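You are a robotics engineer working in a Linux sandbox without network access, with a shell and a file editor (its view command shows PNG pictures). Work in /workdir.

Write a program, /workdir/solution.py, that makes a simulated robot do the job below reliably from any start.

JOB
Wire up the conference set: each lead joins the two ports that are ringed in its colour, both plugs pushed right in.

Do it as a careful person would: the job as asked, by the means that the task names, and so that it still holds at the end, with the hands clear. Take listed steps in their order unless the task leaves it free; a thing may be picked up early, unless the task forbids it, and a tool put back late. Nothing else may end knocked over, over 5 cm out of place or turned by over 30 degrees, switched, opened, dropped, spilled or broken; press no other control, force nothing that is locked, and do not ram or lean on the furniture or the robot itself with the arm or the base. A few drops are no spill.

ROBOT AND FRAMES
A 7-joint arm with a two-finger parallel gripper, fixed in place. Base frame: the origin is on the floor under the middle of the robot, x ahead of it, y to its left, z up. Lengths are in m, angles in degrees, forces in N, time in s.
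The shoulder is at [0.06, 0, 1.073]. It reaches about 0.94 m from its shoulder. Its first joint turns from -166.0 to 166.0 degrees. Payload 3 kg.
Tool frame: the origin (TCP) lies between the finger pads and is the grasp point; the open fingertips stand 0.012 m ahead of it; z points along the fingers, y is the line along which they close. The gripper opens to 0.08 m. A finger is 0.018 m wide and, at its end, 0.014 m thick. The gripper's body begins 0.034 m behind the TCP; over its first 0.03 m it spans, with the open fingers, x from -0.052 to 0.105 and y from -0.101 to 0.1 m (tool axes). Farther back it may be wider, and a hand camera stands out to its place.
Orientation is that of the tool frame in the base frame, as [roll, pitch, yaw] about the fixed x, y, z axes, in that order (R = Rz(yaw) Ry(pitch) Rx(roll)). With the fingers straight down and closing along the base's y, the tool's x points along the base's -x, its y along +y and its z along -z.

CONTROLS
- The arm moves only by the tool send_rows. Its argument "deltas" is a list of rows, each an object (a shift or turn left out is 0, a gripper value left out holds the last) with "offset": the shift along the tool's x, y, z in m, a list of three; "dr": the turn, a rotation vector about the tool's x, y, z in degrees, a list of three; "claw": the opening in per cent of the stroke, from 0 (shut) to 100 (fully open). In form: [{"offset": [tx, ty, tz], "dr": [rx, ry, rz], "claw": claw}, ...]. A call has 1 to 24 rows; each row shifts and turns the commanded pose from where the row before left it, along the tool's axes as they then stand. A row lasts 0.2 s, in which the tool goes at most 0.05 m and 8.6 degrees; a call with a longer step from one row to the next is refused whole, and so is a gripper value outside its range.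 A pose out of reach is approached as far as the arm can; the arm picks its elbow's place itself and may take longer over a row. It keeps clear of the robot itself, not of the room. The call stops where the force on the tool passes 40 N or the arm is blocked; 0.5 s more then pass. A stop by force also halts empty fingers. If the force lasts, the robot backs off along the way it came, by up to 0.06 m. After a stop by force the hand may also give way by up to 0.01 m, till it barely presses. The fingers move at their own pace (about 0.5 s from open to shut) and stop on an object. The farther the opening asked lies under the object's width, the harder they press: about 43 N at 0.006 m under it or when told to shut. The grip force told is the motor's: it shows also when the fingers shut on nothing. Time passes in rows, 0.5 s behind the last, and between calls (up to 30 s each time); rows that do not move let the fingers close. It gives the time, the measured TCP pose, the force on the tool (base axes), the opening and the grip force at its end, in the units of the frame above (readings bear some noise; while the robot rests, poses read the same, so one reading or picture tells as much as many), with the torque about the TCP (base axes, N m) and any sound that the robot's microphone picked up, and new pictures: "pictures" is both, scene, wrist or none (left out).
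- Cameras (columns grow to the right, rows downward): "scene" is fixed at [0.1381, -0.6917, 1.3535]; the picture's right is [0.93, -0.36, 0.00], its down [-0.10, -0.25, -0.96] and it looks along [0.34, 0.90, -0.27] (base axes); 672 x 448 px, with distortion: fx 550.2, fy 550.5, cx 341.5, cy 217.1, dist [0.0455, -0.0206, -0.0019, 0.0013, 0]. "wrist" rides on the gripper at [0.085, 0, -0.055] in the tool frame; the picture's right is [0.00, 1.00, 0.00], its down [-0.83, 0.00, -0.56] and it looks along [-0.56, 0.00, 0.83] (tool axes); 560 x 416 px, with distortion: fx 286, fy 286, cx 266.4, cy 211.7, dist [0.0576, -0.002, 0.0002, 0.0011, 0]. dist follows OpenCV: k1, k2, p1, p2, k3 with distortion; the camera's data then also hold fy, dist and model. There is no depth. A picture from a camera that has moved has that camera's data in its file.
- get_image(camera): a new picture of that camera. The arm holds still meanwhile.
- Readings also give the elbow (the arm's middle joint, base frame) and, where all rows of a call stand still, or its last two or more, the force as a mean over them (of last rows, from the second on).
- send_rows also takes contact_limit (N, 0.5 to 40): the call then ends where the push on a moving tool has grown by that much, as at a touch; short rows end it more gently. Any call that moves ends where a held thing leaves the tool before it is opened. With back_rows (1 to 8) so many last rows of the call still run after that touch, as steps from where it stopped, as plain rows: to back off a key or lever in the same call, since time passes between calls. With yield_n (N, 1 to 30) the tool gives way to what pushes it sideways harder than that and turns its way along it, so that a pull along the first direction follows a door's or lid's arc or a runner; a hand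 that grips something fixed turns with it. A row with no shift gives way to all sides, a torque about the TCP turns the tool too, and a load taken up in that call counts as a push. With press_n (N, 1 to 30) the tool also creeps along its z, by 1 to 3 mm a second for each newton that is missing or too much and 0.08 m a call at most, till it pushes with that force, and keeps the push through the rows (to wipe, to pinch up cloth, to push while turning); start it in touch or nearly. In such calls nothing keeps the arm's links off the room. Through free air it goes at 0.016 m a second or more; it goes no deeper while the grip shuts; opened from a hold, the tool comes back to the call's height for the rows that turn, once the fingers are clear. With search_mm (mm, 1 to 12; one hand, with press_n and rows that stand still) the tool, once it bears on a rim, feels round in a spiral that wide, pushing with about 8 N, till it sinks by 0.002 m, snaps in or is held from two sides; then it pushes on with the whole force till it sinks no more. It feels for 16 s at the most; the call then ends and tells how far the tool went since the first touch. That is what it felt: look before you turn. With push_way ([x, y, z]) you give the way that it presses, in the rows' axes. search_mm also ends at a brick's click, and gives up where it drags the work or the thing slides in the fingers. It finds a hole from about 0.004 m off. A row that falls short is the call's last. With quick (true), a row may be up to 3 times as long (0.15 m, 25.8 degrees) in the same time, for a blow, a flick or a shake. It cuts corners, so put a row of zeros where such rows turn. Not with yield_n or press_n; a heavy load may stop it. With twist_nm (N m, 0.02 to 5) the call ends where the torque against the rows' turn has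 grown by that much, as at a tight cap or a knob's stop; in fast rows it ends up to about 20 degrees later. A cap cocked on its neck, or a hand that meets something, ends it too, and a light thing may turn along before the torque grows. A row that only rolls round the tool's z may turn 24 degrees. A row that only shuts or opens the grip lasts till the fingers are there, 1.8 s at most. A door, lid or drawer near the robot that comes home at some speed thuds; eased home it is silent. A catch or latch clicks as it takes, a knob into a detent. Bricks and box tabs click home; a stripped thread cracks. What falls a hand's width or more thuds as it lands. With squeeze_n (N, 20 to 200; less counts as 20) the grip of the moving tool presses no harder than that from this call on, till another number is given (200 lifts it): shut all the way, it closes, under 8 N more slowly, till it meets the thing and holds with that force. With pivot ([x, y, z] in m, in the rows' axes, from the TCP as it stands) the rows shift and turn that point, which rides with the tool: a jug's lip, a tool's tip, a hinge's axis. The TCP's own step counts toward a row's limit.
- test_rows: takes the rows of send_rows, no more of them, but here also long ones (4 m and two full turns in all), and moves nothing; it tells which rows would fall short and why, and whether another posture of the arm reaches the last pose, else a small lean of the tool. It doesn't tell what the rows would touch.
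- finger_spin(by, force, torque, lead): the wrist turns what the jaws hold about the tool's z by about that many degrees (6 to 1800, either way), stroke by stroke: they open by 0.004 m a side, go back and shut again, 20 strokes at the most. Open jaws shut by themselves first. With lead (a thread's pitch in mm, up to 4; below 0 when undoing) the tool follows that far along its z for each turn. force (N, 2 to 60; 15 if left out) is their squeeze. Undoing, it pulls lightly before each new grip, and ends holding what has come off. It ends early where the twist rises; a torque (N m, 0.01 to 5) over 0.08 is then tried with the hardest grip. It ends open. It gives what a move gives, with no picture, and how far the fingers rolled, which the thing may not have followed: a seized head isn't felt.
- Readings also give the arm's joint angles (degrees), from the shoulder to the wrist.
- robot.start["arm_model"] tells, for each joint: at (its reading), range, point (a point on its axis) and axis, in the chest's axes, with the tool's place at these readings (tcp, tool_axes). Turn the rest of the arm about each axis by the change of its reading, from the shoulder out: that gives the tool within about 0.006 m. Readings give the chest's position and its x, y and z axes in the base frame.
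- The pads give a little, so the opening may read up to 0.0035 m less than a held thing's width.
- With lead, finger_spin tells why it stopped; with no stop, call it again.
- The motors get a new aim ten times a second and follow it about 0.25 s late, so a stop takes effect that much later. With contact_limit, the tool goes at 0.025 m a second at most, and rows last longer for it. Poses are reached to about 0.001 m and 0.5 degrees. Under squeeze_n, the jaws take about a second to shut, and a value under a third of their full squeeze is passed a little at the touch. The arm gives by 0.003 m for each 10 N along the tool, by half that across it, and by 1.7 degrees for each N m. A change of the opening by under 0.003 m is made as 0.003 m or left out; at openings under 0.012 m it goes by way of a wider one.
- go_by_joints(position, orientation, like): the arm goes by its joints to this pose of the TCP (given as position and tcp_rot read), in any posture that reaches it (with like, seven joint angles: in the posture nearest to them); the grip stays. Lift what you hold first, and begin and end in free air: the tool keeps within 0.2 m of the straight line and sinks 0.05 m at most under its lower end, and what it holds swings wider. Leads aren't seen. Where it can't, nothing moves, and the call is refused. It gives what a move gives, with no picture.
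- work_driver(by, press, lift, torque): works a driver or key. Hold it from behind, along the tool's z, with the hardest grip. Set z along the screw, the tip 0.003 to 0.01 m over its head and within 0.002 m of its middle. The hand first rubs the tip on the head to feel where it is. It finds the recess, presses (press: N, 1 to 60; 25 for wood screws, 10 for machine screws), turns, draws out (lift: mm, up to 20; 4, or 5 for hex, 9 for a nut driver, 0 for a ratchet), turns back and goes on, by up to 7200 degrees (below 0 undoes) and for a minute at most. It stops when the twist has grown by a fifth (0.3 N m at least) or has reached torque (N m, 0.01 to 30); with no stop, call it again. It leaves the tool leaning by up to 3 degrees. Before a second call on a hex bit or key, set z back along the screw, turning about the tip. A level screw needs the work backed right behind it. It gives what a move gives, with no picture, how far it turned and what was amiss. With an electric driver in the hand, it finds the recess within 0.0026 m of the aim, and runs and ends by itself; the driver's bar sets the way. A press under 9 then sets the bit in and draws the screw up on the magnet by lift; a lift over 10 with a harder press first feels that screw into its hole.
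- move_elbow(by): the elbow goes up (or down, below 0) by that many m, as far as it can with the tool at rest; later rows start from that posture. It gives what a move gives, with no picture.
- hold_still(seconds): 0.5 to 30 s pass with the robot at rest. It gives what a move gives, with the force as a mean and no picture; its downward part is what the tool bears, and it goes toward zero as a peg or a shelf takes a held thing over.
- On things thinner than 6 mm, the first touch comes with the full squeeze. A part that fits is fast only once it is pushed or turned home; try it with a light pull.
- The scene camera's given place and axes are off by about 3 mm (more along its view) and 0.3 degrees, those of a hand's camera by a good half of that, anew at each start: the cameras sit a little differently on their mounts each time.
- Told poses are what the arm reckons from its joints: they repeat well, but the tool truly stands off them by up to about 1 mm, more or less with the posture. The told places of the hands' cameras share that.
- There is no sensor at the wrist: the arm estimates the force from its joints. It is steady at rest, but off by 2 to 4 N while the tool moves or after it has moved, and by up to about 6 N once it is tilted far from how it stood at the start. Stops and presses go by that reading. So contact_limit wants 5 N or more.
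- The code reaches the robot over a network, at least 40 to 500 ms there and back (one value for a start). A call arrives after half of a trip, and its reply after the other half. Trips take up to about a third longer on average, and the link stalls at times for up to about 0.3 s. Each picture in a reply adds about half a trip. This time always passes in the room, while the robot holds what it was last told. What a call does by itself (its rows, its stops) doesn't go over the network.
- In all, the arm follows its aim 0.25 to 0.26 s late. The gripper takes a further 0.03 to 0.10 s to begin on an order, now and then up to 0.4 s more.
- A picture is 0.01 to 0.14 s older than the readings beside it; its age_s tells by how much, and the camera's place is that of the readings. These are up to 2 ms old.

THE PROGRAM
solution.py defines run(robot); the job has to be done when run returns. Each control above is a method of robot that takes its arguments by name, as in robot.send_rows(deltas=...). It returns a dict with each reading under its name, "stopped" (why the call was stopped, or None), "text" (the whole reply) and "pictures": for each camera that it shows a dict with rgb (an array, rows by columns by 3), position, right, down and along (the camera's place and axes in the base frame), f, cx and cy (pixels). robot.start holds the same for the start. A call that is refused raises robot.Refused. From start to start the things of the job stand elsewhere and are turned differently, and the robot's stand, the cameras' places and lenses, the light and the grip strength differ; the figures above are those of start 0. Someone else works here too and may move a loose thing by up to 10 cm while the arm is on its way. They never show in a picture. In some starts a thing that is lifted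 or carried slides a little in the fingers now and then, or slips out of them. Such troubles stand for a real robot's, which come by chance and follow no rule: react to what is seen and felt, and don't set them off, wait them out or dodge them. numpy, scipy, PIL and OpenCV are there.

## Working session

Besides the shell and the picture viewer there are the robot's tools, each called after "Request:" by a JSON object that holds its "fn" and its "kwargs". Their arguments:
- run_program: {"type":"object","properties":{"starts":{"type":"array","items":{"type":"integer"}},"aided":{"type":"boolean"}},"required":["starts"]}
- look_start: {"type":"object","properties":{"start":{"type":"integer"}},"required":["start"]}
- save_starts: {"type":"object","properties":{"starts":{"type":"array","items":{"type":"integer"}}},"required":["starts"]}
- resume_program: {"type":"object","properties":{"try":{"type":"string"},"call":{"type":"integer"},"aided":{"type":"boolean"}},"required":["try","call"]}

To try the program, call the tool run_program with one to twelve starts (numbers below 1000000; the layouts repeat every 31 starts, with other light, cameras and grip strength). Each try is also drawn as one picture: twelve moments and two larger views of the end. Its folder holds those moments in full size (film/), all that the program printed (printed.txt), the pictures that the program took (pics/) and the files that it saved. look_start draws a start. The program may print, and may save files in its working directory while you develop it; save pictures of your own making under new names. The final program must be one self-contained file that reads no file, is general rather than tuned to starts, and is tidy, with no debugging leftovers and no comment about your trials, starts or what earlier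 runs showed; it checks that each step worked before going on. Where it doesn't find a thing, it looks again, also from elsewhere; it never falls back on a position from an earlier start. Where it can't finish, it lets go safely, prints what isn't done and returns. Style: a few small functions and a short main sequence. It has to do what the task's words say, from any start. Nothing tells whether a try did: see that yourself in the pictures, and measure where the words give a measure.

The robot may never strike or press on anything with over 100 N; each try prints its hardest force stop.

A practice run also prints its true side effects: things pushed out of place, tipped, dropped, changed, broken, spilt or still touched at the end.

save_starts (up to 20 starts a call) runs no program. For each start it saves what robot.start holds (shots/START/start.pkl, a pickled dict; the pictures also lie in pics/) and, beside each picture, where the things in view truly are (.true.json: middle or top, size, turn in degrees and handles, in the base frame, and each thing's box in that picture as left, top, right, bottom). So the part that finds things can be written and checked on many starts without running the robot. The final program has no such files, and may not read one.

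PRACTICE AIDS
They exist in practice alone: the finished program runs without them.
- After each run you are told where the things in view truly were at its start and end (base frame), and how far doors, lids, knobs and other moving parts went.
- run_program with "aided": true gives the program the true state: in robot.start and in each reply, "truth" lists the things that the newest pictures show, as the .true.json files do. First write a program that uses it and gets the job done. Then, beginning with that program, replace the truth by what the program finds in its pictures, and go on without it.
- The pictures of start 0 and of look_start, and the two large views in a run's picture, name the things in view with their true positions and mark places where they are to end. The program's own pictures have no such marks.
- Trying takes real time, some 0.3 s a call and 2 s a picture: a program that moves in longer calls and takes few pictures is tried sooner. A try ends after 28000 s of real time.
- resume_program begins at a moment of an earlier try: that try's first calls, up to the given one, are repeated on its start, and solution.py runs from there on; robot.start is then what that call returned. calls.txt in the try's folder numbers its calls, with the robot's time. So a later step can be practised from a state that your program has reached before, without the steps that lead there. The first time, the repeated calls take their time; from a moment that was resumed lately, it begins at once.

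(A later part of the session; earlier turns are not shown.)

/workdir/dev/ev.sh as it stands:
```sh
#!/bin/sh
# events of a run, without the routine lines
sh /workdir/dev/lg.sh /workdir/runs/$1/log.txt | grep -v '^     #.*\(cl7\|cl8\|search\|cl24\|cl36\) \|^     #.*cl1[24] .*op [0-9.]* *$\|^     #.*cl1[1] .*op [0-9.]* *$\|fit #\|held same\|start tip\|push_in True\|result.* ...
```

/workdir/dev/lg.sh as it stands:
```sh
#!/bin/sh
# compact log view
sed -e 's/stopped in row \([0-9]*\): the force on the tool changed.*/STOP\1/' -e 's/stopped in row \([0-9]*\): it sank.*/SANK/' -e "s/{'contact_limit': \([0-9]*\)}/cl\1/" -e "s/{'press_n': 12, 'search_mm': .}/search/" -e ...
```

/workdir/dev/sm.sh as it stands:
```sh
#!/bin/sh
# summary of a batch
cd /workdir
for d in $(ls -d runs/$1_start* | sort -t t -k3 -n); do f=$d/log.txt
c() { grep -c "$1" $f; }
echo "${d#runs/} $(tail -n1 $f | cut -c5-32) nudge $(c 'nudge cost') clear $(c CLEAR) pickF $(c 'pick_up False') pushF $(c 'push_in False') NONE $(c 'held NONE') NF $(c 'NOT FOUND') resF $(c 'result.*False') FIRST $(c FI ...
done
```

Request:
{"fn": "run_program", "kwargs": {"starts": [310,4125,7789,1064,52495,90101,23483,667,8512,31019,777,5539]}}

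```text
start 310: the program ran to its end; ended at 729 s after 354 calls; force stops 0; side effects: none; picture: runs/022_start310/film.png
truly, at the start (base frame, m): green lead middle [0.264, 0.426, 0.928]; green plug middle [0.113, 0.594, 0.932], turned 42.0 degrees; green plug middle [0.414, 0.259, 0.932], turned -138.0 degrees; blue lead middle [0.607, 0.025, 0.929]; blue plug middle [0.471, 0.174, 0.932], turned 42.0 degrees; blue plug middle [0.744, -0.125, 0.932], turned -138.0 degrees; red lead middle [0.289, 0.453, 0.929]; red plug middle [0.161, 0.593, 0.932], turned 43.0 degrees; red plug middle [0.418, 0.313, 0.932], turned -137.0 degrees; yellow lead middle [0.648, 0.094, 0.928]; yellow plug middle [0.493, 0.259, 0.932], turned 27.0 degrees; yellow plug middle [0.804, -0.076, 0.932], turned -147.0 degrees; purple lead middle [0.585, 0.178, 0.929]; purple plug middle [0.43, 0.386, 0.932], turned 42.0 degrees; purple plug middle [0.74, -0.026, 0.932], turned -129.0 degrees
truly, at the end (base frame, m): green lead middle [0.329, 0.385, 0.949]; green plug middle [0.331, 0.542, 0.974], turned -48.0 degrees; green plug middle [0.486, 0.366, 0.974], turned -49.0 degrees; blue lead middle [0.539, 0.155, 0.953]; blue plug middle [0.547, 0.293, 0.974], turned -49.0 degrees; blue plug middle [0.679, 0.142, 0.974], turned -50.0 degrees; red lead middle [0.391, 0.334, 0.952]; red plug middle [0.414, 0.448, 0.974], turned -48.0 degrees; red plug middle [0.517, 0.33, 0.974], turned -49.0 degrees; yellow lead middle [0.595, 0.088, 0.946]; yellow plug middle [0.581, 0.258, 0.974], turned -49.0 degrees; yellow plug middle [0.761, 0.054, 0.974], turned -49.0 degrees; purple lead middle [0.644, 0.025, 0.945]; purple plug middle [0.611, 0.221, 0.974], turned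 -48.0 degrees; purple plug middle [0.838, -0.037, 0.974], turned -49.0 degrees; white cupboard right key middle [0.471, 0.099, 0.856], turned to 0.0 degrees (shut 0.0, open 90.0)
truly, parts that move: white cupboard right key turns from 0 (shut) to 90 (open) degrees: 0 at the start, 0 to 0 on the way, 0 at the end

start 4125: the program ran to its end; ended at 1219 s after 595 calls; force stops 2, the hardest at 49 N; side effects: none; picture: runs/022_start4125/film.png
truly, at the start (base frame, m): green lead middle [0.296, 0.312, 0.928]; green plug middle [0.145, 0.48, 0.932], turned 42.0 degrees; green plug middle [0.446, 0.145, 0.932], turned -138.0 degrees; blue lead middle [0.654, -0.116, 0.929]; blue plug middle [0.521, 0.038, 0.932], turned 41.0 degrees; blue plug middle [0.786, -0.269, 0.932], turned -139.0 degrees; red lead middle [0.326, 0.402, 0.929]; red plug middle [0.218, 0.559, 0.932], turned 35.0 degrees; red plug middle [0.434, 0.246, 0.932], turned -145.0 degrees; yellow lead middle [0.685, -0.018, 0.929]; yellow plug middle [0.533, 0.148, 0.932], turned 22.0 degrees; yellow plug middle [0.856, -0.173, 0.932], turned -141.0 degrees; purple lead middle [0.586, 0.117, 0.928]; purple plug middle [0.43, 0.328, 0.932], turned 37.0 degrees; purple plug middle [0.743, -0.094, 0.932], turned -143.0 degrees
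truly, at the end (base frame, m): green lead middle [0.364, 0.279, 0.949]; green plug middle [0.366, 0.436, 0.974], turned -48.0 degrees; green plug middle [0.521, 0.26, 0.974], turned -49.0 degrees; blue lead middle [0.576, 0.049, 0.951]; blue plug middle [0.583, 0.187, 0.974], turned -49.0 degrees; blue plug middle [0.715, 0.037, 0.974], turned -49.0 degrees; red lead middle [0.427, 0.226, 0.951]; red plug middle [0.449, 0.342, 0.974], turned -48.0 degrees; red plug middle [0.553, 0.224, 0.974], turned -49.0 degrees; yellow lead middle [0.635, -0.023, 0.949]; yellow plug middle [0.616, 0.152, 0.974], turned -49.0 degrees; yellow plug middle [0.796, -0.052, 0.974], turned -49.0 degrees; purple lead middle [0.682, -0.081, 0.945]; purple plug middle [0.646, 0.115, 0.974], turned -49.0 degrees; purple plug middle [0.874, -0.143, 0.974], turned -48.0 degrees; small pot plant middle [0.136, 0.676, 1.035], turned 45.0 degrees
truly, parts that move: white cupboard right key turns from 0 (shut) to 90 (open) degrees: 0 at the start, 0 to 0 on the way, 0 at the end

start 7789: the program ran to its end; ended at 785 s after 368 calls; force stops 0; side effects: none; picture: runs/022_start7789/film.png
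truly, at the start (base frame, m): green lead middle [0.251, 0.353, 0.928]; green plug middle [0.094, 0.514, 0.932], turned 44.0 degrees; green plug middle [0.409, 0.193, 0.932], turned -136.0 degrees; blue lead middle [0.638, -0.013, 0.929]; blue plug middle [0.471, 0.102, 0.932], turned 56.0 degrees; blue plug middle [0.806, -0.125, 0.932], turned -120.0 degrees; red lead middle [0.266, 0.394, 0.929]; red plug middle [0.133, 0.531, 0.932], turned 44.0 degrees; red plug middle [0.398, 0.258, 0.932], turned -136.0 degrees; yellow lead middle [0.63, 0.011, 0.929]; yellow plug middle [0.485, 0.195, 0.932], turned 38.0 degrees; yellow plug middle [0.773, -0.174, 0.932], turned -142.0 degrees; purple lead middle [0.548, 0.142, 0.928]; purple plug middle [0.375, 0.339, 0.932], turned 41.0 degrees; purple plug middle [0.721, -0.055, 0.932], turned -141.0 degrees; white cupboard right key middle [0.471, 0.028, 0.856], turned to 0.0 degrees (shut 0.0, open 90.0)
truly, at the end (base frame, m): green lead middle [0.329, 0.314, 0.949]; green plug middle [0.331, 0.471, 0.974], turned -49.0 degrees; green plug middle [0.486, 0.296, 0.974], turned -49.0 degrees; blue lead middle [0.547, 0.078, 0.952]; blue plug middle [0.548, 0.222, 0.974], turned -49.0 degrees; blue plug middle [0.68, 0.072, 0.974], turned -48.0 degrees; red lead middle [0.391, 0.263, 0.952]; red plug middle [0.414, 0.377, 0.974], turned -49.0 degrees; red plug middle [0.517, 0.26, 0.974], turned -49.0 degrees; yellow lead middle [0.592, 0.026, 0.951]; yellow plug middle [0.581, 0.187, 0.974], turned -49.0 degrees; yellow plug middle [0.761, -0.017, 0.974], turned -49.0 degrees; purple lead middle [0.642, -0.04, 0.945]; purple plug middle [0.611, 0.15, 0.974], turned -49.0 degrees; purple plug middle [0.839, -0.108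, 0.974], turned -49.0 degrees; white cupboard right key middle [0.471, 0.028, 0.856], turned to 0.0 degrees (shut 0.0, open 90.0)
truly, parts that move: white cupboard right key turns from 0 (shut) to 90 (open) degrees: 0 at the start, 0 to 0 on the way, 0 at the end

start 1064: the program ran to its end; ended at 690 s after 352 calls; force stops 1, the hardest at 69 N; side effects: none; picture: runs/022_start1064/film.png
truly, at the start (base frame, m): green lead middle [0.244, 0.344, 0.928]; green plug middle [0.1, 0.517, 0.932], turned 40.0 degrees; green plug middle [0.388, 0.171, 0.932], turned -140.0 degrees; blue lead middle [0.598, -0.038, 0.929]; blue plug middle [0.468, 0.117, 0.932], turned 40.0 degrees; blue plug middle [0.728, -0.193, 0.932], turned -140.0 degrees; red lead middle [0.254, 0.417, 0.929]; red plug middle [0.137, 0.567, 0.932], turned 38.0 degrees; red plug middle [0.37, 0.267, 0.932], turned -142.0 degrees; yellow lead middle [0.601, 0.086, 0.928]; yellow plug middle [0.468, 0.277, 0.932], turned 42.0 degrees; yellow plug middle [0.723, -0.11, 0.932], turned -137.0 degrees; purple lead middle [0.515, 0.171, 0.929]; purple plug middle [0.326, 0.353, 0.932], turned 44.0 degrees; purple plug middle [0.713, -0.002, 0.932], turned -133.0 degrees
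truly, at the end (base frame, m): green lead middle [0.293, 0.349, 0.949]; green plug middle [0.295, 0.506, 0.974], turned -49.0 degrees; green plug middle [0.449, 0.33, 0.974], turned -49.0 degrees; blue lead middle [0.505, 0.12, 0.951]; blue plug middle [0.512, 0.258, 0.974], turned -48.0 degrees; blue plug middle [0.644, 0.108, 0.974], turned -49.0 degrees; red lead middle [0.356, 0.298, 0.952]; red plug middle [0.378, 0.413, 0.974], turned -48.0 degrees; red plug middle [0.482, 0.295, 0.974], turned -49.0 degrees; yellow lead middle [0.559, 0.053, 0.947]; yellow plug middle [0.545, 0.223, 0.974], turned -49.0 degrees; yellow plug middle [0.725, 0.019, 0.974], turned -48.0 degrees; purple lead middle [0.614, -0.012, 0.943]; purple plug middle [0.576, 0.186, 0.974], turned -48.0 degrees; purple plug middle [0.802, -0.073, 0.973], turned -49.0 degrees; white cupboard right key middle [0.435, 0.064, 0.856], turned to 0.0 degrees (shut 0.0, open 90.0)
truly, parts that move: white cupboard right key turns from 0 (shut) to 90 (open) degrees: 0 at the start, 0 to 0 on the way, 0 at the end

start 52495: the program ran to its end; ended at 768 s after 382 calls; force stops 1, the hardest at 41 N; side effects: none; picture: runs/022_start52495/film.png
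truly, at the start (base frame, m): green lead middle [0.382, 0.34, 0.928]; green plug middle [0.236, 0.511, 0.932], turned 40.0 degrees; green plug middle [0.528, 0.168, 0.932], turned -140.0 degrees; blue lead middle [0.808, 0.047, 0.929]; blue plug middle [0.678, 0.202, 0.932], turned 40.0 degrees; blue plug middle [0.939, -0.107, 0.932], turned -140.0 degrees; red lead middle [0.416, 0.502, 0.929]; red plug middle [0.293, 0.647, 0.932], turned 40.0 degrees; red plug middle [0.539, 0.357, 0.932], turned -140.0 degrees; yellow lead middle [0.765, 0.03, 0.928]; yellow plug middle [0.608, 0.203, 0.932], turned 42.0 degrees; yellow plug middle [0.923, -0.144, 0.932], turned -138.0 degrees; purple lead middle [0.58, 0.276, 0.929]; purple plug middle [0.394, 0.462, 0.932], turned 47.0 degrees; purple plug middle [0.78, 0.108, 0.933], turned -124.0 degrees; small pot plant middle [0.207, 0.747, 1.035], turned 45.0 degrees
truly, at the end (base frame, m): green lead middle [0.435, 0.35, 0.948]; green plug middle [0.436, 0.506, 0.974], turned -49.0 degrees; green plug middle [0.592, 0.331, 0.974], turned -49.0 degrees; blue lead middle [0.661, 0.11, 0.953]; blue plug middle [0.653, 0.256, 0.974], turned -48.0 degrees; blue plug middle [0.785, 0.108, 0.974], turned -49.0 degrees; red lead middle [0.497, 0.298, 0.952]; red plug middle [0.52, 0.413, 0.974], turned -48.0 degrees; red plug middle [0.623, 0.295, 0.974], turned -48.0 degrees; yellow lead middle [0.702, 0.056, 0.948]; yellow plug middle [0.687, 0.223, 0.974], turned -49.0 degrees; yellow plug middle [0.866, 0.018, 0.974], turned -49.0 degrees; purple lead middle [0.749, -0.008, 0.943]; purple plug middle [0.717, 0.185, 0.973], turned -48.0 degrees; purple plug middle [0.944, -0.073, 0.974], turned -50.0 degrees; white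 cupboard right key middle [0.577, 0.064, 0.856], turned to 0.0 degrees (shut 0.0, open 90.0)
truly, parts that move: white cupboard right key turns from 0 (shut) to 90 (open) degrees: 0 at the start, 0 to 0 on the way, 0 at the end

start 90101: the program ran to its end; ended at 796 s after 355 calls; force stops 0; side effects: none; picture: runs/022_start90101/film.png
truly, at the start (base frame, m): green lead middle [0.304, 0.275, 0.928]; green plug middle [0.163, 0.451, 0.932], turned 39.0 degrees; green plug middle [0.445, 0.099, 0.932], turned -141.0 degrees; blue lead middle [0.673, -0.114, 0.929]; blue plug middle [0.543, 0.041, 0.932], turned 40.0 degrees; blue plug middle [0.804, -0.269, 0.932], turned -140.0 degrees; red lead middle [0.308, 0.407, 0.929]; red plug middle [0.197, 0.561, 0.932], turned 36.0 degrees; red plug middle [0.418, 0.253, 0.932], turned -144.0 degrees; yellow lead middle [0.694, -0.035, 0.928]; yellow plug middle [0.531, 0.134, 0.932], turned 43.0 degrees; yellow plug middle [0.858, -0.202, 0.932], turned -136.0 degrees; purple lead middle [0.554, 0.131, 0.929]; purple plug middle [0.388, 0.335, 0.932], turned 40.0 degrees; purple plug middle [0.7, -0.086, 0.933], turned -154.0 degrees; white cupboard right key middle [0.506, -0.007, 0.856], turned to 0.0 degrees (shut 0.0, open 90.0)
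truly, at the end (base frame, m): green lead middle [0.365, 0.279, 0.949]; green plug middle [0.366, 0.436, 0.974], turned -48.0 degrees; green plug middle [0.521, 0.26, 0.974], turned -49.0 degrees; blue lead middle [0.576, 0.048, 0.953]; blue plug middle [0.583, 0.186, 0.974], turned -48.0 degrees; blue plug middle [0.715, 0.037, 0.974], turned -49.0 degrees; red lead middle [0.427, 0.225, 0.951]; red plug middle [0.449, 0.342, 0.974], turned -48.0 degrees; red plug middle [0.553, 0.224, 0.974], turned -49.0 degrees; yellow lead middle [0.631, -0.019, 0.946]; yellow plug middle [0.616, 0.152, 0.974], turned -48.0 degrees; yellow plug middle [0.796, -0.052, 0.974], turned -49.0 degrees; purple lead middle [0.68, -0.08, 0.944]; purple plug middle [0.646, 0.114, 0.974], turned -48.0 degrees; purple plug middle [0.874, -0.143, 0.973], turned -49.0 degrees; white cupboard right key middle [0.506, -0.007, 0.856], turned to 0.0 degrees (shut 0.0, open 90.0)
truly, parts that move: white cupboard right key turns from 0 (shut) to 90 (open) degrees: 0 at the start, 0 to 0 on the way, 0 at the end

start 23483: the program ran to its end; ended at 825 s after 391 calls; force stops 0; side effects: none; picture: runs/022_start23483/film.png
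truly, at the start (base frame, m): green lead middle [0.353, 0.538, 0.928]; green plug middle [0.237, 0.731, 0.932], turned 31.0 degrees; green plug middle [0.469, 0.346, 0.932], turned -149.0 degrees; blue lead middle [0.666, 0.075, 0.929]; blue plug middle [0.531, 0.226, 0.932], turned 42.0 degrees; blue plug middle [0.801, -0.076, 0.932], turned -138.0 degrees; red lead middle [0.43, 0.572, 0.929]; red plug middle [0.312, 0.72, 0.932], turned 37.0 degrees; red plug middle [0.559, 0.432, 0.932], turned -135.0 degrees; yellow lead middle [0.702, 0.119, 0.928]; yellow plug middle [0.553, 0.3, 0.932], turned 40.0 degrees; yellow plug middle [0.851, -0.062, 0.932], turned -140.0 degrees; purple lead middle [0.552, 0.383, 0.928]; purple plug middle [0.376, 0.577, 0.932], turned 48.0 degrees; purple plug middle [0.713, 0.176, 0.932], turned -143.0 degrees
truly, at the end (base frame, m): green lead middle [0.399, 0.457, 0.948]; green plug middle [0.402, 0.612, 0.974], turned -49.0 degrees; green plug middle [0.556, 0.437, 0.974], turned -49.0 degrees; blue lead middle [0.611, 0.225, 0.952]; blue plug middle [0.618, 0.363, 0.974], turned -48.0 degrees; blue plug middle [0.75, 0.213, 0.974], turned -49.0 degrees; red lead middle [0.462, 0.405, 0.951]; red plug middle [0.484, 0.519, 0.974], turned -49.0 degrees; red plug middle [0.588, 0.401, 0.974], turned -48.0 degrees; yellow lead middle [0.665, 0.159, 0.947]; yellow plug middle [0.651, 0.328, 0.974], turned -48.0 degrees; yellow plug middle [0.831, 0.124, 0.975], turned -48.0 degrees; purple lead middle [0.716, 0.096, 0.944]; purple plug middle [0.682, 0.291, 0.974], turned -48.0 degrees; purple plug middle [0.909, 0.034, 0.974], turned -49.0 degrees; white cupboard right key middle [0.541, 0.17, 0.856], turned to 0.0 degrees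 (shut 0.0, open 90.0)
truly, parts that move: white cupboard right key turns from 0 (shut) to 90 (open) degrees: 0 at the start, 0 to 0 on the way, 0 at the end; brown soil slides from 0 (shut) to 2 (open) mm: -0 at the start, -0 to -0 on the way, -0 at the end

start 667: the program ran to its end; ended at 776 s after 425 calls; force stops 1, the hardest at 40 N; side effects: none; picture: runs/022_start667/film.png
truly, at the start (base frame, m): green lead middle [0.353, 0.538, 0.928]; green plug middle [0.237, 0.731, 0.932], turned 31.0 degrees; green plug middle [0.469, 0.346, 0.932], turned -149.0 degrees; blue lead middle [0.666, 0.075, 0.929]; blue plug middle [0.531, 0.226, 0.932], turned 42.0 degrees; blue plug middle [0.801, -0.076, 0.932], turned -138.0 degrees; red lead middle [0.43, 0.572, 0.929]; red plug middle [0.311, 0.72, 0.932], turned 37.0 degrees; red plug middle [0.559, 0.432, 0.932], turned -135.0 degrees; yellow lead middle [0.702, 0.119, 0.928]; yellow plug middle [0.553, 0.3, 0.932], turned 40.0 degrees; yellow plug middle [0.851, -0.062, 0.932], turned -140.0 degrees; purple lead middle [0.552, 0.383, 0.928]; purple plug middle [0.376, 0.577, 0.932], turned 48.0 degrees; purple plug middle [0.713, 0.176, 0.932], turned -143.0 degrees; white cupboard right key middle [0.541, 0.17, 0.856], turned to 0.0 degrees (shut 0.0, open 90.0)
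truly, at the end (base frame, m): green lead middle [0.399, 0.457, 0.949]; green plug middle [0.401, 0.613, 0.974], turned -49.0 degrees; green plug middle [0.556, 0.437, 0.974], turned -49.0 degrees; blue lead middle [0.612, 0.225, 0.953]; blue plug middle [0.618, 0.363, 0.974], turned -48.0 degrees; blue plug middle [0.751, 0.213, 0.974], turned -49.0 degrees; red lead middle [0.461, 0.405, 0.951]; red plug middle [0.484, 0.519, 0.974], turned -49.0 degrees; red plug middle [0.588, 0.401, 0.974], turned -49.0 degrees; yellow lead middle [0.664, 0.161, 0.946]; yellow plug middle [0.651, 0.329, 0.974], turned -49.0 degrees; yellow plug middle [0.831, 0.125, 0.973], turned -49.0 degrees; purple lead middle [0.717, 0.095, 0.944]; purple plug middle [0.682, 0.292, 0.974], turned -49.0 degrees; purple plug middle [0.909, 0.034, 0.973], turned -49.0 degrees; white cupboard right key middle [0.541, 0.17, 0.856], turned to 0.0 degrees (shut 0.0, open 90.0)
truly, parts that move: white cupboard right key turns from 0 (shut) to 90 (open) degrees: 0 at the start, 0 to 0 on the way, 0 at the end

start 8512: the program ran to its end; ended at 796 s after 370 calls; force stops 1, the hardest at 40 N; side effects: none; picture: runs/022_start8512/film.png
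truly, at the start (base frame, m): green lead middle [0.355, 0.378, 0.928]; green plug middle [0.2, 0.54, 0.932], turned 44.0 degrees; green plug middle [0.511, 0.215, 0.932], turned -136.0 degrees; blue lead middle [0.788, 0.007, 0.929]; blue plug middle [0.622, 0.118, 0.932], turned 49.0 degrees; blue plug middle [0.931, -0.127, 0.932], turned -148.0 degrees; red lead middle [0.392, 0.489, 0.929]; red plug middle [0.286, 0.647, 0.932], turned 33.0 degrees; red plug middle [0.497, 0.33, 0.932], turned -148.0 degrees; yellow lead middle [0.738, 0.033, 0.929]; yellow plug middle [0.6, 0.222, 0.934], turned 40.0 degrees; yellow plug middle [0.874, -0.158, 0.932], turned -140.0 degrees; purple lead middle [0.572, 0.224, 0.929]; purple plug middle [0.412, 0.432, 0.932], turned 37.0 degrees; purple plug middle [0.716, 0.005, 0.933], turned -157.0 degrees
truly, at the end (base frame, m): green lead middle [0.435, 0.35, 0.949]; green plug middle [0.437, 0.506, 0.974], turned -49.0 degrees; green plug middle [0.592, 0.331, 0.974], turned -49.0 degrees; blue lead middle [0.647, 0.119, 0.951]; blue plug middle [0.654, 0.257, 0.974], turned -48.0 degrees; blue plug middle [0.786, 0.107, 0.974], turned -49.0 degrees; red lead middle [0.498, 0.295, 0.95]; red plug middle [0.52, 0.413, 0.974], turned -49.0 degrees; red plug middle [0.624, 0.295, 0.974], turned -49.0 degrees; yellow lead middle [0.701, 0.051, 0.948]; yellow plug middle [0.687, 0.222, 0.974], turned -48.0 degrees; yellow plug middle [0.867, 0.019, 0.974], turned -49.0 degrees; purple lead middle [0.752, -0.01, 0.945]; purple plug middle [0.717, 0.185, 0.974], turned -49.0 degrees; purple plug middle [0.945, -0.072, 0.974], turned -50.0 degrees; white cupboard right key middle [0.577, 0.064, 0.856], turned to 0.0 degrees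 (shut 0.0, open 90.0)
truly, parts that move: white cupboard right key turns from 0 (shut) to 90 (open) degrees: 0 at the start, 0 to 0 on the way, 0 at the end

start 31019: the program ran to its end; ended at 751 s after 380 calls; force stops 0; side effects: none; picture: runs/022_start31019/film.png
truly, at the start (base frame, m): green lead middle [0.345, 0.406, 0.928]; green plug middle [0.194, 0.573, 0.932], turned 42.0 degrees; green plug middle [0.496, 0.239, 0.932], turned -138.0 degrees; blue lead middle [0.678, 0.012, 0.929]; blue plug middle [0.544, 0.163, 0.932], turned 42.0 degrees; blue plug middle [0.813, -0.14, 0.932], turned -138.0 degrees; red lead middle [0.381, 0.497, 0.929]; red plug middle [0.242, 0.627, 0.932], turned 47.0 degrees; red plug middle [0.521, 0.368, 0.932], turned -133.0 degrees; yellow lead middle [0.698, 0.074, 0.928]; yellow plug middle [0.553, 0.258, 0.932], turned 38.0 degrees; yellow plug middle [0.844, -0.11, 0.932], turned -142.0 degrees; purple lead middle [0.612, 0.259, 0.929]; purple plug middle [0.443, 0.459, 0.933], turned 33.0 degrees; purple plug middle [0.792, 0.067, 0.932], turned -137.0 degrees
truly, at the end (base frame, m): green lead middle [0.4, 0.386, 0.949]; green plug middle [0.401, 0.542, 0.974], turned -49.0 degrees; green plug middle [0.556, 0.366, 0.974], turned -49.0 degrees; blue lead middle [0.611, 0.154, 0.954]; blue plug middle [0.618, 0.293, 0.974], turned -49.0 degrees; blue plug middle [0.751, 0.143, 0.974], turned -49.0 degrees; red lead middle [0.466, 0.327, 0.951]; red plug middle [0.484, 0.448, 0.974], turned -48.0 degrees; red plug middle [0.588, 0.33, 0.974], turned -49.0 degrees; yellow lead middle [0.665, 0.088, 0.947]; yellow plug middle [0.651, 0.258, 0.974], turned -48.0 degrees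; yellow plug middle [0.831, 0.054, 0.974], turned -49.0 degrees; purple lead middle [0.708, 0.036, 0.945]; purple plug middle [0.682, 0.221, 0.974], turned -49.0 degrees; purple plug middle [0.909, -0.037, 0.974], turned -49.0 degrees; white cupboard right key middle [0.541, 0.099, 0.856], turned to 0.0 degrees (shut 0.0, open 90.0)
truly, parts that move: white cupboard right key turns from 0 (shut) to 90 (open) degrees: 0 at the start, 0 to 0 on the way, 0 at the end

start 777: the program ran to its end; ended at 692 s after 380 calls; force stops 0; side effects: none; picture: runs/022_start777/film.png
truly, at the start (base frame, m): green lead middle [0.296, 0.312, 0.928]; green plug middle [0.145, 0.48, 0.932], turned 42.0 degrees; green plug middle [0.446, 0.145, 0.932], turned -138.0 degrees; blue lead middle [0.654, -0.116, 0.929]; blue plug middle [0.521, 0.038, 0.932], turned 41.0 degrees; blue plug middle [0.786, -0.269, 0.932], turned -139.0 degrees; red lead middle [0.326, 0.402, 0.929]; red plug middle [0.218, 0.559, 0.932], turned 35.0 degrees; red plug middle [0.434, 0.246, 0.932], turned -145.0 degrees; yellow lead middle [0.685, -0.018, 0.929]; yellow plug middle [0.533, 0.148, 0.932], turned 22.0 degrees; yellow plug middle [0.856, -0.173, 0.932], turned -141.0 degrees; purple lead middle [0.586, 0.117, 0.928]; purple plug middle [0.43, 0.328, 0.932], turned 37.0 degrees; purple plug middle [0.743, -0.094, 0.932], turned -143.0 degrees
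truly, at the end (base frame, m): green lead middle [0.365, 0.279, 0.949]; green plug middle [0.366, 0.436, 0.974], turned -49.0 degrees; green plug middle [0.521, 0.26, 0.974], turned -49.0 degrees; blue lead middle [0.576, 0.049, 0.952]; blue plug middle [0.583, 0.186, 0.974], turned -48.0 degrees; blue plug middle [0.715, 0.037, 0.974], turned -49.0 degrees; red lead middle [0.427, 0.225, 0.951]; red plug middle [0.449, 0.342, 0.974], turned -48.0 degrees; red plug middle [0.553, 0.224, 0.974], turned -48.0 degrees; yellow lead middle [0.629, -0.018, 0.948]; yellow plug middle [0.616, 0.152, 0.974], turned -49.0 degrees; yellow plug middle [0.796, -0.052, 0.974], turned -49.0 degrees; purple lead middle [0.681, -0.081, 0.945]; purple plug middle [0.646, 0.115, 0.974], turned -48.0 degrees; purple plug middle [0.874, -0.143, 0.974], turned -49.0 degrees; white cupboard right key middle [0.506, -0.007, 0.856], turned to 0.0 degrees (shut 0.0, open 90.0)
truly, parts that move: white cupboard right key turns from 0 (shut) to 90 (open) degrees: 0 at the start, 0 to 0 on the way, 0 at the end

start 5539: the program ran to its end; ended at 702 s after 364 calls; force stops 0; side effects: none; picture: runs/022_start5539/film.png
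truly, at the start (base frame, m): green lead middle [0.387, 0.347, 0.928]; green plug middle [0.237, 0.515, 0.932], turned 42.0 degrees; green plug middle [0.537, 0.18, 0.932], turned -138.0 degrees; blue lead middle [0.72, -0.027, 0.929]; blue plug middle [0.578, 0.118, 0.932], turned 44.0 degrees; blue plug middle [0.861, -0.172, 0.932], turned -136.0 degrees; red lead middle [0.381, 0.452, 0.929]; red plug middle [0.285, 0.616, 0.932], turned 30.0 degrees; red plug middle [0.477, 0.288, 0.932], turned -150.0 degrees; yellow lead middle [0.735, 0.038, 0.928]; yellow plug middle [0.581, 0.214, 0.932], turned 41.0 degrees; yellow plug middle [0.89, -0.139, 0.932], turned -139.0 degrees; purple lead middle [0.654, 0.187, 0.928]; purple plug middle [0.476, 0.381, 0.932], turned 43.0 degrees; purple plug middle [0.832, -0.006, 0.932], turned -137.0 degrees
truly, at the end (base frame, m): green lead middle [0.435, 0.35, 0.949]; green plug middle [0.437, 0.506, 0.974], turned -49.0 degrees; green plug middle [0.592, 0.331, 0.974], turned -49.0 degrees; blue lead middle [0.647, 0.119, 0.952]; blue plug middle [0.654, 0.257, 0.974], turned -49.0 degrees; blue plug middle [0.786, 0.107, 0.974], turned -49.0 degrees; red lead middle [0.497, 0.299, 0.952]; red plug middle [0.52, 0.413, 0.974], turned -49.0 degrees; red plug middle [0.624, 0.295, 0.974], turned -49.0 degrees; yellow lead middle [0.7, 0.054, 0.946]; yellow plug middle [0.867, 0.019, 0.974], turned -49.0 degrees; purple lead middle [0.756, -0.013, 0.944]; purple plug middle [0.717, 0.185, 0.974], turned -48.0 degrees; purple plug middle [0.945, -0.072, 0.974], turned -50.0 degrees; white cupboard right key middle [0.577, 0.064, 0.856], turned to 0.0 degrees (shut 0.0, open 90.0)
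truly, parts that move: white cupboard right key turns from 0 (shut) to 90 (open) degrees: 0 at the start, 0 to 0 on the way, 0 at the end
```

```bash
cd /workdir; sh dev/sm.sh 022; grep -h "passed its limit" runs/022_start1064/log.txt runs/022_start4125/log.txt | cut -c1-220
```

```text
022_start310 calls 354 real 1127 clock 72 nudge 4 clear 1 pickF 0 pushF 0 NONE 0 NF 0 resF 0 FIRST 0 carry 0 pop 0 CH 0 short 0 srch 7 left 0 10/10  0
022_start667 calls 425 real 1216 clock 77 nudge 6 clear 0 pickF 0 pushF 0 NONE 0 NF 1 resF 1 FIRST 0 carry 0 pop 0 CH 0 short 0 srch 6 left 0 10/10  0
022_start777 calls 380 real 1011 clock 69 nudge 6 clear 1 pickF 0 pushF 0 NONE 0 NF 0 resF 0 FIRST 0 carry 0 pop 0 CH 0 short 1 srch 4 left 0 10/10  0
022_start1064 calls 352 real 1083 clock 69 nudge 4 clear 0 pickF 0 pushF 0 NONE 0 NF 0 resF 0 FIRST 0 carry 0 pop 0 CH 0 short 0 srch 5 left 0 10/10  0
022_start4125 calls 595 real 1600 clock 12 nudge 20 clear 1 pickF 0 pushF 1 NONE 0 NF 0 resF 3 FIRST 0 carry 0 pop 0 CH 1 short 0 srch 7 left 0 10/10  0
022_start5539 calls 364 real 1105 clock 70 nudge 3 clear 0 pickF 0 pushF 0 NONE 0 NF 0 resF 0 FIRST 0 carry 1 pop 0 CH 0 short 1 srch 7 left 1 10/10  0
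022_start7789 calls 368 real 1186 clock 78 nudge 5 clear 1 pickF 0 pushF 0 NONE 0 NF 0 resF 0 FIRST 0 carry 0 pop 0 CH 0 short 0 srch 5 left 0 10/10  0
022_start8512 calls 370 real 1195 clock 79 nudge 5 clear 1 pickF 0 pushF 0 NONE 0 NF 0 resF 0 FIRST 0 carry 0 pop 0 CH 0 short 1 srch 7 left 0 10/10  0
022_start23483 calls 391 real 1238 clock 82 nudge 6 clear 0 pickF 0 pushF 0 NONE 0 NF 0 resF 0 FIRST 0 carry 0 pop 0 CH 0 short 0 srch 8 left 0 10/10  0
022_start31019 calls 380 real 1246 clock 75 nudge 5 clear 1 pickF 0 pushF 0 NONE 0 NF 0 resF 0 FIRST 1 carry 0 pop 0 CH 0 short 0 srch 7 left 0 10/10  0
022_start52495 calls 382 real 1250 clock 76 nudge 6 clear 4 pickF 0 pushF 0 NONE 0 NF 0 resF 0 FIRST 0 carry 0 pop 0 CH 0 short 1 srch 8 left 0 10/10  0
022_start90101 calls 355 real 1116 clock 79 nudge 4 clear 1 pickF 0 pushF 0 NONE 0 NF 0 resF 0 FIRST 0 carry 0 pop 0 CH 0 short 0 srch 6 left 0 10/10  0
     #55 {} (-63.7 -56.0 14.4) F [-4.2 -2.4 6.4] op 0.0  stopped in row 3: the force on the tool passed its limit at 69 N (the readings are from after the stop); the c 
     #569 {'contact_limit': 36} (504.7 -22.8 59.0) F [-0.5 -4.0 2.3] op 12.1  stopped in row 9: the force on the tool passed its limit at 40 N (the readings are from after the stop); the c 
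     #571 {'contact_limit': 40} (505.1 -22.3 59.3) F [-2.1 -5.2 4.4] op 12.1  stopped in row 5: the force on the tool passed its limit at 49 N (the readings are from after the stop); the c 
```

```bash
cd /workdir && sh dev/ev.sh 022_start4125 | cut -c1-170 | head -150
```

```text
== connect the yellow port of the hub 2.5  #38 t60
  found #54 (62.1 -79.2) [69.9] 
  grasp None
  nudge cost 0.70 hook tilt 20 at (69.6 -58.2 19.4) by (0.0 -50.7 0.0) plan 0
  found #66 (56.8 -128.0) [98.4] 
  grasp cost 0.09 open 31 at (61.3 -127.3 14.9) [10.0 0.0 98.4]
  pick_up True op 18.0 plan 1
== connect the purple port of its device 2.5  #82 t163
  CLEAR yellow (473.7 -50.1)
  nudge cost 1.02 hook tilt 30 at (469.8 -32.6 19.9) by (0.0 -76.5 0.0) plan 2
  found #102 (379.3 -88.9) [-100.4] 
  grasp None
  nudge cost 0.40 hook tilt 20 at (371.5 -70.9 19.4) by (0.0 -36.8 0.0) plan 3
  found #114 (375.5 -123.9) [-101.7] 
  grasp cost 0.27 open 25 at (367.7 -122.2 19.0) [22.0 0.0 -101.7]
  pick_up True op 12.3 plan 4
== connect the purple port of the hub 2.5  #130 t281
  found #138 (50.1 -73.9) [79.2] 
  grasp None
  nudge cost 0.66 hook tilt 20 at (54.0 -55.8 19.4) by (0.0 -54.1 0.0) plan 5
  found #150 (54.3 -124.5) [92.0] 
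  grasp cost 0.09 open 25 at (58.7 -124.3 14.9) [10.0 0.0 92.0]
  pick_up True op 12.1 plan 6
== connect the red port of the hub 2.5  #166 t370
  found #182 (-81.3 -87.1) [-96.9] 
  grasp None
  nudge cost 0.46 hook tilt 20 at (-85.3 -69.8 19.4) by (0.0 -38.9 0.0) plan 7
  found #194 (-88.8 -125.4) [-106.8] 
  grasp cost 0.27 open 25 at (-93.3 -124.1 16.4) [10.0 0.0 -106.8]
  pick_up True op 12.1 plan 8
== connect the green port of the hub 2.5  #209 t458
  found #217 (4.2 -144.7) [-92.7] 
  grasp cost 0.09 open 25 at (-0.3 -144.5 14.9) [10.0 0.0 -92.7]
  pick_up True op 12.1 plan 9
== connect the blue port of its device 2.5  #233 t521
  found #241 (540.6 -165.0) [-90.8] 
  grasp cost 0.09 open 31 at (527.7 -164.8 16.0) [22.0 0.0 -90.8]
  pick_up True op 18.0 plan 10
== connect the blue port of the hub 2.5  #257 t594
  found #265 (76.2 -159.5) [38.0] 
  grasp cost 0.09 open 31 at (79.0 -163.0 14.9) [10.0 0.0 38.0]
  pick_up True op 18.0 plan 11
== connect the yellow port of its device 2.5  #281 t655
  found #289 (514.7 -63.2) [-83.5] 
  grasp None
  nudge cost 1.25 hook tilt 20 at (522.7 -43.0 19.4) by (0.0 -77.2 0.0) plan 12
  found #299 (514.6 -63.7) [-83.0] 
  grasp None
  nudge cost 4.67 hook tilt 20 at (518.5 -43.4 19.4) by (-15.0 -62.3 0.0) plan 13
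     #301 cl12 (516.7 -45.0 58.9) F [-1.3 -1.5 3.0] op 0.0  STOP3
  found #309 (514.7 -63.2) [-83.1] 
  grasp None
  nudge cost 7.25 hook tilt 20 at (522.6 -42.9 19.4) by (0.0 -77.3 0.0) plan 14
== result the yellow port of its device False
== connect the red port of its device 2.5  #309 t706
  found #317 (-287.7 -87.5) [73.3] 
  grasp None
  nudge cost 0.29 hook tilt 20 at (-283.9 -68.2 19.4) by (0.0 -20.1 0.0) plan 15
  found #329 (-286.4 -102.6) [83.8] 
  grasp cost 0.34 open 25 at (-277.1 -104.4 17.5) [22.0 -4.0 83.8]
  pick_up True op 12.3 plan 16
== connect the green port of its device 2.5  #344 t779
  found #352 (-369.9 -148.5) [84.5] 
  grasp cost 0.09 open 25 at (-355.0 -149.9 16.3) [27.0 0.0 84.5]
  pick_up True op 12.1 plan 17
  seated the yellow port of its device None 
== connect the yellow port of its device 4  #388 t864
  found #396 (514.5 -63.7) [-83.0] 
  grasp None
  nudge cost 1.25 hook tilt 20 at (522.4 -43.3 19.4) by (0.0 -76.8 0.0) plan 18
     #398 cl12 (518.2 -43.7 59.5) F [-1.3 -1.5 2.8] op 0.0  STOP3
  found #406 (514.5 -63.7) [-83.3] 
  grasp None
  nudge cost 4.24 hook tilt 20 at (522.4 -43.4 19.4) by (0.0 -76.8 0.0) plan 19
     #408 cl12 (518.6 -44.3 59.0) F [-2.2 -1.6 3.1] op 0.0  STOP3
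  found #416 (514.5 -63.5) [-83.6] 
  grasp None
  nudge cost 7.24 hook tilt 20 at (522.5 -43.3 19.4) by (0.0 -77.0 0.0) plan 20
     #418 cl12 (518.7 -43.8 59.4) F [-1.0 -1.8 0.9] op 0.0  STOP3
  found #426 (514.6 -63.7) [-83.1] 
  grasp None
  nudge cost 10.67 hook tilt 20 at (518.6 -43.4 19.4) by (-15.0 -62.3 0.0) plan 21
== result the yellow port of its device False
  seated the yellow port of its device None 
== connect the yellow port of its device 8  #446 t957
  found #454 (514.7 -63.3) [-83.3] 
  grasp None
  nudge cost 1.67 hook tilt 20 at (518.7 -43.0 19.4) by (-15.0 -62.7 0.0) plan 22
     #456 cl12 (517.0 -43.9 60.4) F [-0.6 -2.9 2.8] op 0.0  STOP3
  found #464 (514.7 -63.1) [-82.8] 
  grasp None
  nudge cost 4.67 hook tilt 20 at (518.6 -42.8 19.4) by (-15.0 -62.9 0.0) plan 23
     #466 cl12 (517.2 -43.8 59.6) F [-2.0 -3.3 1.9] op 0.0  STOP3
  found #474 (514.7 -63.3) [-83.3] 
  grasp None
  nudge cost 7.68 hook tilt 20 at (518.7 -43.0 19.4) by (-15.0 -62.7 0.0) plan 24
     #476 cl12 (516.8 -43.9 59.4) F [-1.0 -1.3 1.4] op 0.0  STOP3
  found #484 (514.8 -63.2) [-83.5] 
  grasp None
  nudge cost 10.75 hook tilt 20 at (518.8 -42.9 19.4) by (-15.0 -62.8 0.0) plan 25
     #486 cl12 (516.7 -43.8 60.7) F [-2.7 -2.8 3.7] op 0.0  STOP3
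  found #494 (514.8 -63.4) [-83.2] 
  grasp None
  nudge cost 13.75 hook tilt 20 at (518.7 -43.1 19.4) by (-15.0 -62.6 0.0) plan 26
== result the yellow port of its device False
  seated the yellow port of its device None 
== connect the yellow port of its device 8  #514 t1072
  found #522 (514.8 -63.3) [-83.4] 
  grasp None
  nudge cost 1.67 hook tilt 20 at (518.7 -43.1 19.4) by (-15.0 -62.6 0.0) plan 27
     #524 cl12 (517.0 -43.8 60.8) F [-3.6 -2.9 2.9] op 0.0  STOP3
  found #532 (514.5 -63.7) [-82.8] 
  grasp None
  nudge cost 4.25 hook tilt 20 at (522.5 -43.3 19.4) by (0.0 -76.8 0.0) plan 28
  found #544 (508.5 -135.1) [-91.0] 
  grasp cost 0.27 open 31 at (503.5 -135.0 17.9) [10.0 0.0 -91.0]
  pick_up True op 18.0 plan 29
  seated the purple port of its device (-0.7 -3.8 0.2) CHANGED
     #571 cl40 (505.1 -22.3 59.3) F [-2.1 -5.2 4.4] op 12.1  LIMIT 49
  push_in False tip (1.2 9.2 1.0) set()
END calls 595 real 1600 clock 1219 from 21:00:53
```

```bash
cd /workdir && sed -n '1,16p' runs/022_start1064/log.txt | cut -c1-200; echo; grep -n "seated the purple port of its device" runs/022_start4125/log.txt; grep -A8 "found #289" runs/022_start4125/log.txt | cut -c1-200; grep -A10 "found #532" runs/022_start4125/log.txt | cut -c1-200; grep -h "TRAVEL SHORT" runs/022_*/log.txt | cut -c1-200
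```

```text
frame [0.5588 0.2276 0.9264] [0.0 0.0 -48.5] mount (0.0 1.4 -3.4) [-0.2 0.1 -0.1] # 38
g(-382.8 0.1 48.0)[27.0 0.0] r(-257.7 -0.1 48.1)[22.0 0.0] g(-149.1 0.0 48.2)[10.0 0.0] r(-101.1 0.0 48.0)[10.0 0.0] b(-52.9 0.0 47.9)[10.0 0.0] y(-5.3 0.0 47.9)[10.0 0.0] p(43.3 -0.1 48.1)[10.0 0.0] 
== connect the yellow port of the hub 2.5  #38 t49
  found #50 (-94.3 -36.1 6.5) [0.0 0.0 90.2] 
  grasp None
  nudge cost 3.26 hook tilt 30 at (-65.3 -26.9 15.2) by (0.0 -92.2 0.0) plan 0
     #52 {'contact_limit': 12} (-65.5 -26.1 30.4) F [-0.9 -1.8 1.1] op 0.0   
     #53 {'contact_limit': 7} (-65.3 -26.4 15.0) F [-0.5 0.2 2.9] op 0.0   
     #54 {'contact_limit': 11} (-64.1 -55.3 14.2) F [-0.1 -0.4 8.7] op 0.0  stopped in row 7: the force on the tool changed by as much as was asked; the commanded pose now lies on the ro 
     #55 {} (-63.7 -56.0 14.4) F [-4.2 -2.4 6.4] op 0.0  stopped in row 3: the force on the tool passed its limit at 69 N (the readings are from after the stop); the c 
     #56 {'contact_limit': 12} (-62.4 -55.9 74.1) F [-0.6 0.2 -0.1] op 0.0   
  found #62 (-100.1 -66.9 6.5) [0.0 0.0 94.8] 
  grasp None
  nudge cost 0.97 hook tilt 20 at (-96.1 -47.0 19.4) by (0.0 -58.8 0.0) plan 1
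     #64 {'contact_limit': 12} (-96.0 -46.6 33.5) F [-1.2 1.1 2.7] op 0.0   
     #65 {'contact_limit': 7} (-96.0 -46.4 19.1) F [-0.1 0.2 1.8] op 0.0   

213:  seated the purple port of its device (-0.1 -2.5 0.2) 
238:  seated the purple port of its device (-0.7 -0.6 0.2) 
287:  seated the purple port of its device (-0.3 -1.0 0.2) 
334:  seated the purple port of its device (-0.7 -3.8 0.2) CHANGED
343:  seated the purple port of its device (0.4 -0.4 0.2) 
  found #289 (514.7 -63.2 6.5) [0.0 0.0 -83.5] 
  grasp None
  nudge cost 1.25 hook tilt 20 at (522.7 -43.0 19.4) by (0.0 -77.2 0.0) plan 12
     #291 {'contact_limit': 12} (523.4 -44.0 33.8) F [0.6 -0.1 3.0] op 0.0   
     #292 {'contact_limit': 7} (523.8 -43.9 31.5) F [2.7 -0.6 2.8] op 0.0  stopped in row 6: the force on the tool changed by as much as was asked; the commanded pose now lies on the ro 
     #293 {'contact_limit': 12} (513.1 -42.8 91.3) F [0.1 -0.6 1.0] op 0.0   
  found #299 (514.6 -63.7 6.5) [0.0 0.0 -83.0] 
  grasp None
  nudge cost 4.67 hook tilt 20 at (518.5 -43.4 19.4) by (-15.0 -62.3 0.0) plan 13
  found #532 (514.5 -63.7 6.5) [0.0 0.0 -82.8] 
  grasp None
  nudge cost 4.25 hook tilt 20 at (522.5 -43.3 19.4) by (0.0 -76.8 0.0) plan 28
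     #534 {'contact_limit': 12} (522.6 -43.2 34.3) F [-1.2 -1.6 1.1] op 0.0   
     #535 {'contact_limit': 7} (523.4 -43.8 21.2) F [1.2 -2.1 3.7] op 0.0   
     #536 {'contact_limit': 11} (522.4 -119.0 19.6) F [0.4 0.4 0.3] op 0.0   
     #538 {'contact_limit': 12} (522.0 -94.2 79.0) F [-1.5 -0.9 0.3] op 0.0   
  found #544 (508.5 -135.1 6.5) [0.0 0.0 -91.0] 
  grasp cost 0.27 open 31 at (503.5 -135.0 17.9) [10.0 0.0 -91.0]
    fit #546 d (-0.0 0.1 -0.0) [0.0 0.0 -0.1] match 0.97 pitch 0.0 
     #548 {'contact_limit': 8} (502.7 -134.8 17.9) F [-1.2 -0.0 -0.9] op 31.0   
  TRAVEL SHORT (146.8 -0.3 1.3) [-0.2 0.1 0.1] to (-278.6 -183.1 140.6) [16.0 0.0 0.0] [-50.8 -98.6 60.1 141.6 84.7 105.7 -51.2]
  TRAVEL SHORT (143.0 -89.1 -42.7) [-0.1 0.2 -86.0] to (326.3 -52.1 82.2) [9.8 0.0 0.0] [2.1 50.7 -19.5 61.6 10.9 61.6 30.4]
  TRAVEL SHORT (7.2 0.8 -0.2) [0.3 0.0 -0.1] to (-1.2 -183.1 140.6) [16.0 -0.0 0.0] [129.0 98.8 -125.9 155.9 75.9 106.2 -66.0]
  TRAVEL SHORT (142.8 -0.1 -0.3) [-0.1 -0.3 0.0] to (-522.5 -183.1 140.6) [16.0 0.0 0.0] [-50.4 -98.9 60.4 141.8 84.9 105.2 -51.0]
```

```bash
cd /workdir && cat dev/tile.py | head -30; ls runs/022_start4125/pics | sed -n '1,6p'; ls runs/022_start4125/pics | wc -l; ls runs/022_start4125/film; sed -n '286,302p' runs/022_start4125/calls.txt
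```

```text
import sys,cv2,numpy as np
# tile.py out cols scale [crop x0,y0,x1,y1 | -] files...
out,cols,sc,crop=sys.argv[1],int(sys.argv[2]),float(sys.argv[3]),sys.argv[4]
ims=[]
for f in sys.argv[5:]:
    a=cv2.imread(f)
    if crop!='-':
        x0,y0,x1,y1=map(int,crop.split(','));a=a[y0:y1,x0:x1]
    a=cv2.resize(a,None,fx=sc,fy=sc,interpolation=cv2.INTER_CUBIC if sc>1 else cv2.INTER_AREA)
    cv2.putText(a,f.split('/')[-1][:-4],(3,14),0,0.5,(0,255,255),1)
    ims.append(a)
h=max(a.shape[0] for a in ims);w=max(a.shape[1] for a in ims)
ims=[cv2.copyMakeBorder(a,0,h-a.shape[0],0,w-a.shape[1],0) for a in ims]
while len(ims)%cols: ims.append(ims[0]*0)
cv2.imwrite(out,np.vstack([np.hstack(ims[i:i+cols]) for i in range(0,len(ims),cols)]))
000_scene.json
000_scene.png
000_wrist.json
000_wrist.png
002_wrist.json
002_wrist.png
386
00_0s.png
01_34s.png
02_71s.png
03_116s.png
04_185s.png
05_272s.png
06_383s.png
07_540s.png
08_771s.png
09_901s.png
10_1056s.png
11_1219s.png
286 663.5 s send_rows
287 663.8 s get_image
288 666.0 s send_rows
289 666.3 s get_image
290 670.1 s send_rows
291 673.3 s send_rows
292 675.2 s send_rows
293 678.5 s send_rows
294 680.5 s send_rows
295 680.8 s get_image
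296 683.8 s send_rows
297 684.2 s get_image
298 686.5 s send_rows
299 686.9 s get_image
300 690.5 s send_rows
301 693.3 s send_rows
302 695.0 s send_rows
```

```bash
cd /workdir && ls runs/022_start4125/pics | grep png | awk -F_ '$1>=282 && $1<=310' | tr '\n' ' '; R=runs/022_start4125; python3 dev/tile.py viz/a.png 3 1 - $R/pics/285_wrist.png $R/pics/287_wrist.png $R/pics/289_wrist.png $R/plan_012.png $R/plan_013.png $R/plan_028.png
```

```text
282_wrist.png 284_wrist.png 290_wrist.png 302_wrist.png 304_wrist.png 306_wrist.png 308_wrist.png 310_wrist.png [ WARN:0@0.007] global loadsave.cpp:275 findDecoder imread_('runs/022_start4125/pics/285_wrist.png'): can't open/read file: check file path/integrity
Traceback (most recent call last):
  File "/workdir/dev/tile.py", line 9, in <module>
    a=cv2.resize(a,None,fx=sc,fy=sc,interpolation=cv2.INTER_CUBIC if sc>1 else cv2.INTER_AREA)
cv2.error: OpenCV(4.12.0) /io/opencv/modules/imgproc/src/resize.cpp:4208: error: (-215:Assertion failed) !ssize.empty() in function 'resize'
```

View /workdir/viz/a.png

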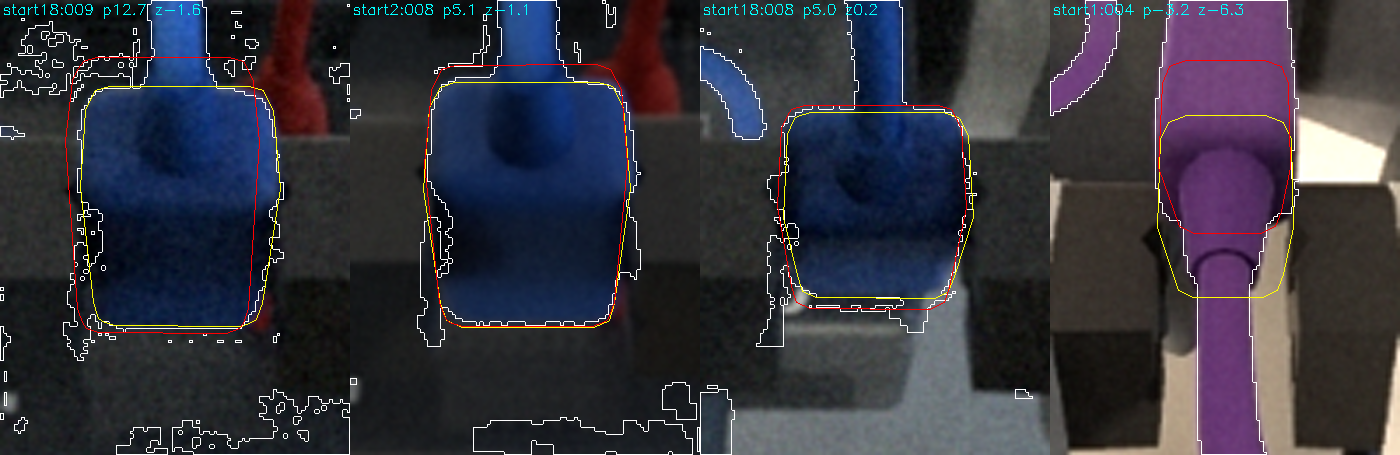

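```bash
cd /workdir && R=runs/022_start4125; python3 dev/tile.py viz/a.png 3 1 - $R/pics/282_wrist.png $R/pics/290_wrist.png $R/pics/304_wrist.png $R/plan_012.png $R/plan_013.png $R/plan_028.png; sed -n 2p $R/log.txt
```

```text
g(-266.0 0.0 47.8)[27.0 0.0] r(-141.1 0.0 47.9)[22.0 0.0] g(-32.2 0.0 47.9)[10.0 0.0] r(15.9 -0.0 47.9)[10.0 0.0] b(63.7 -0.0 48.0)[10.0 0.0] y(111.8 -0.0 48.1)[10.0 0.0] p(159.9 -0.1 48.1)[10.0 0.0] b(263.9 -0.0 48.1)[22.0 0.0] y(384.0 -0.0 48.3)[10.0 0.0] p(503.6 0.1 48.4)[22.0 0.0]
```

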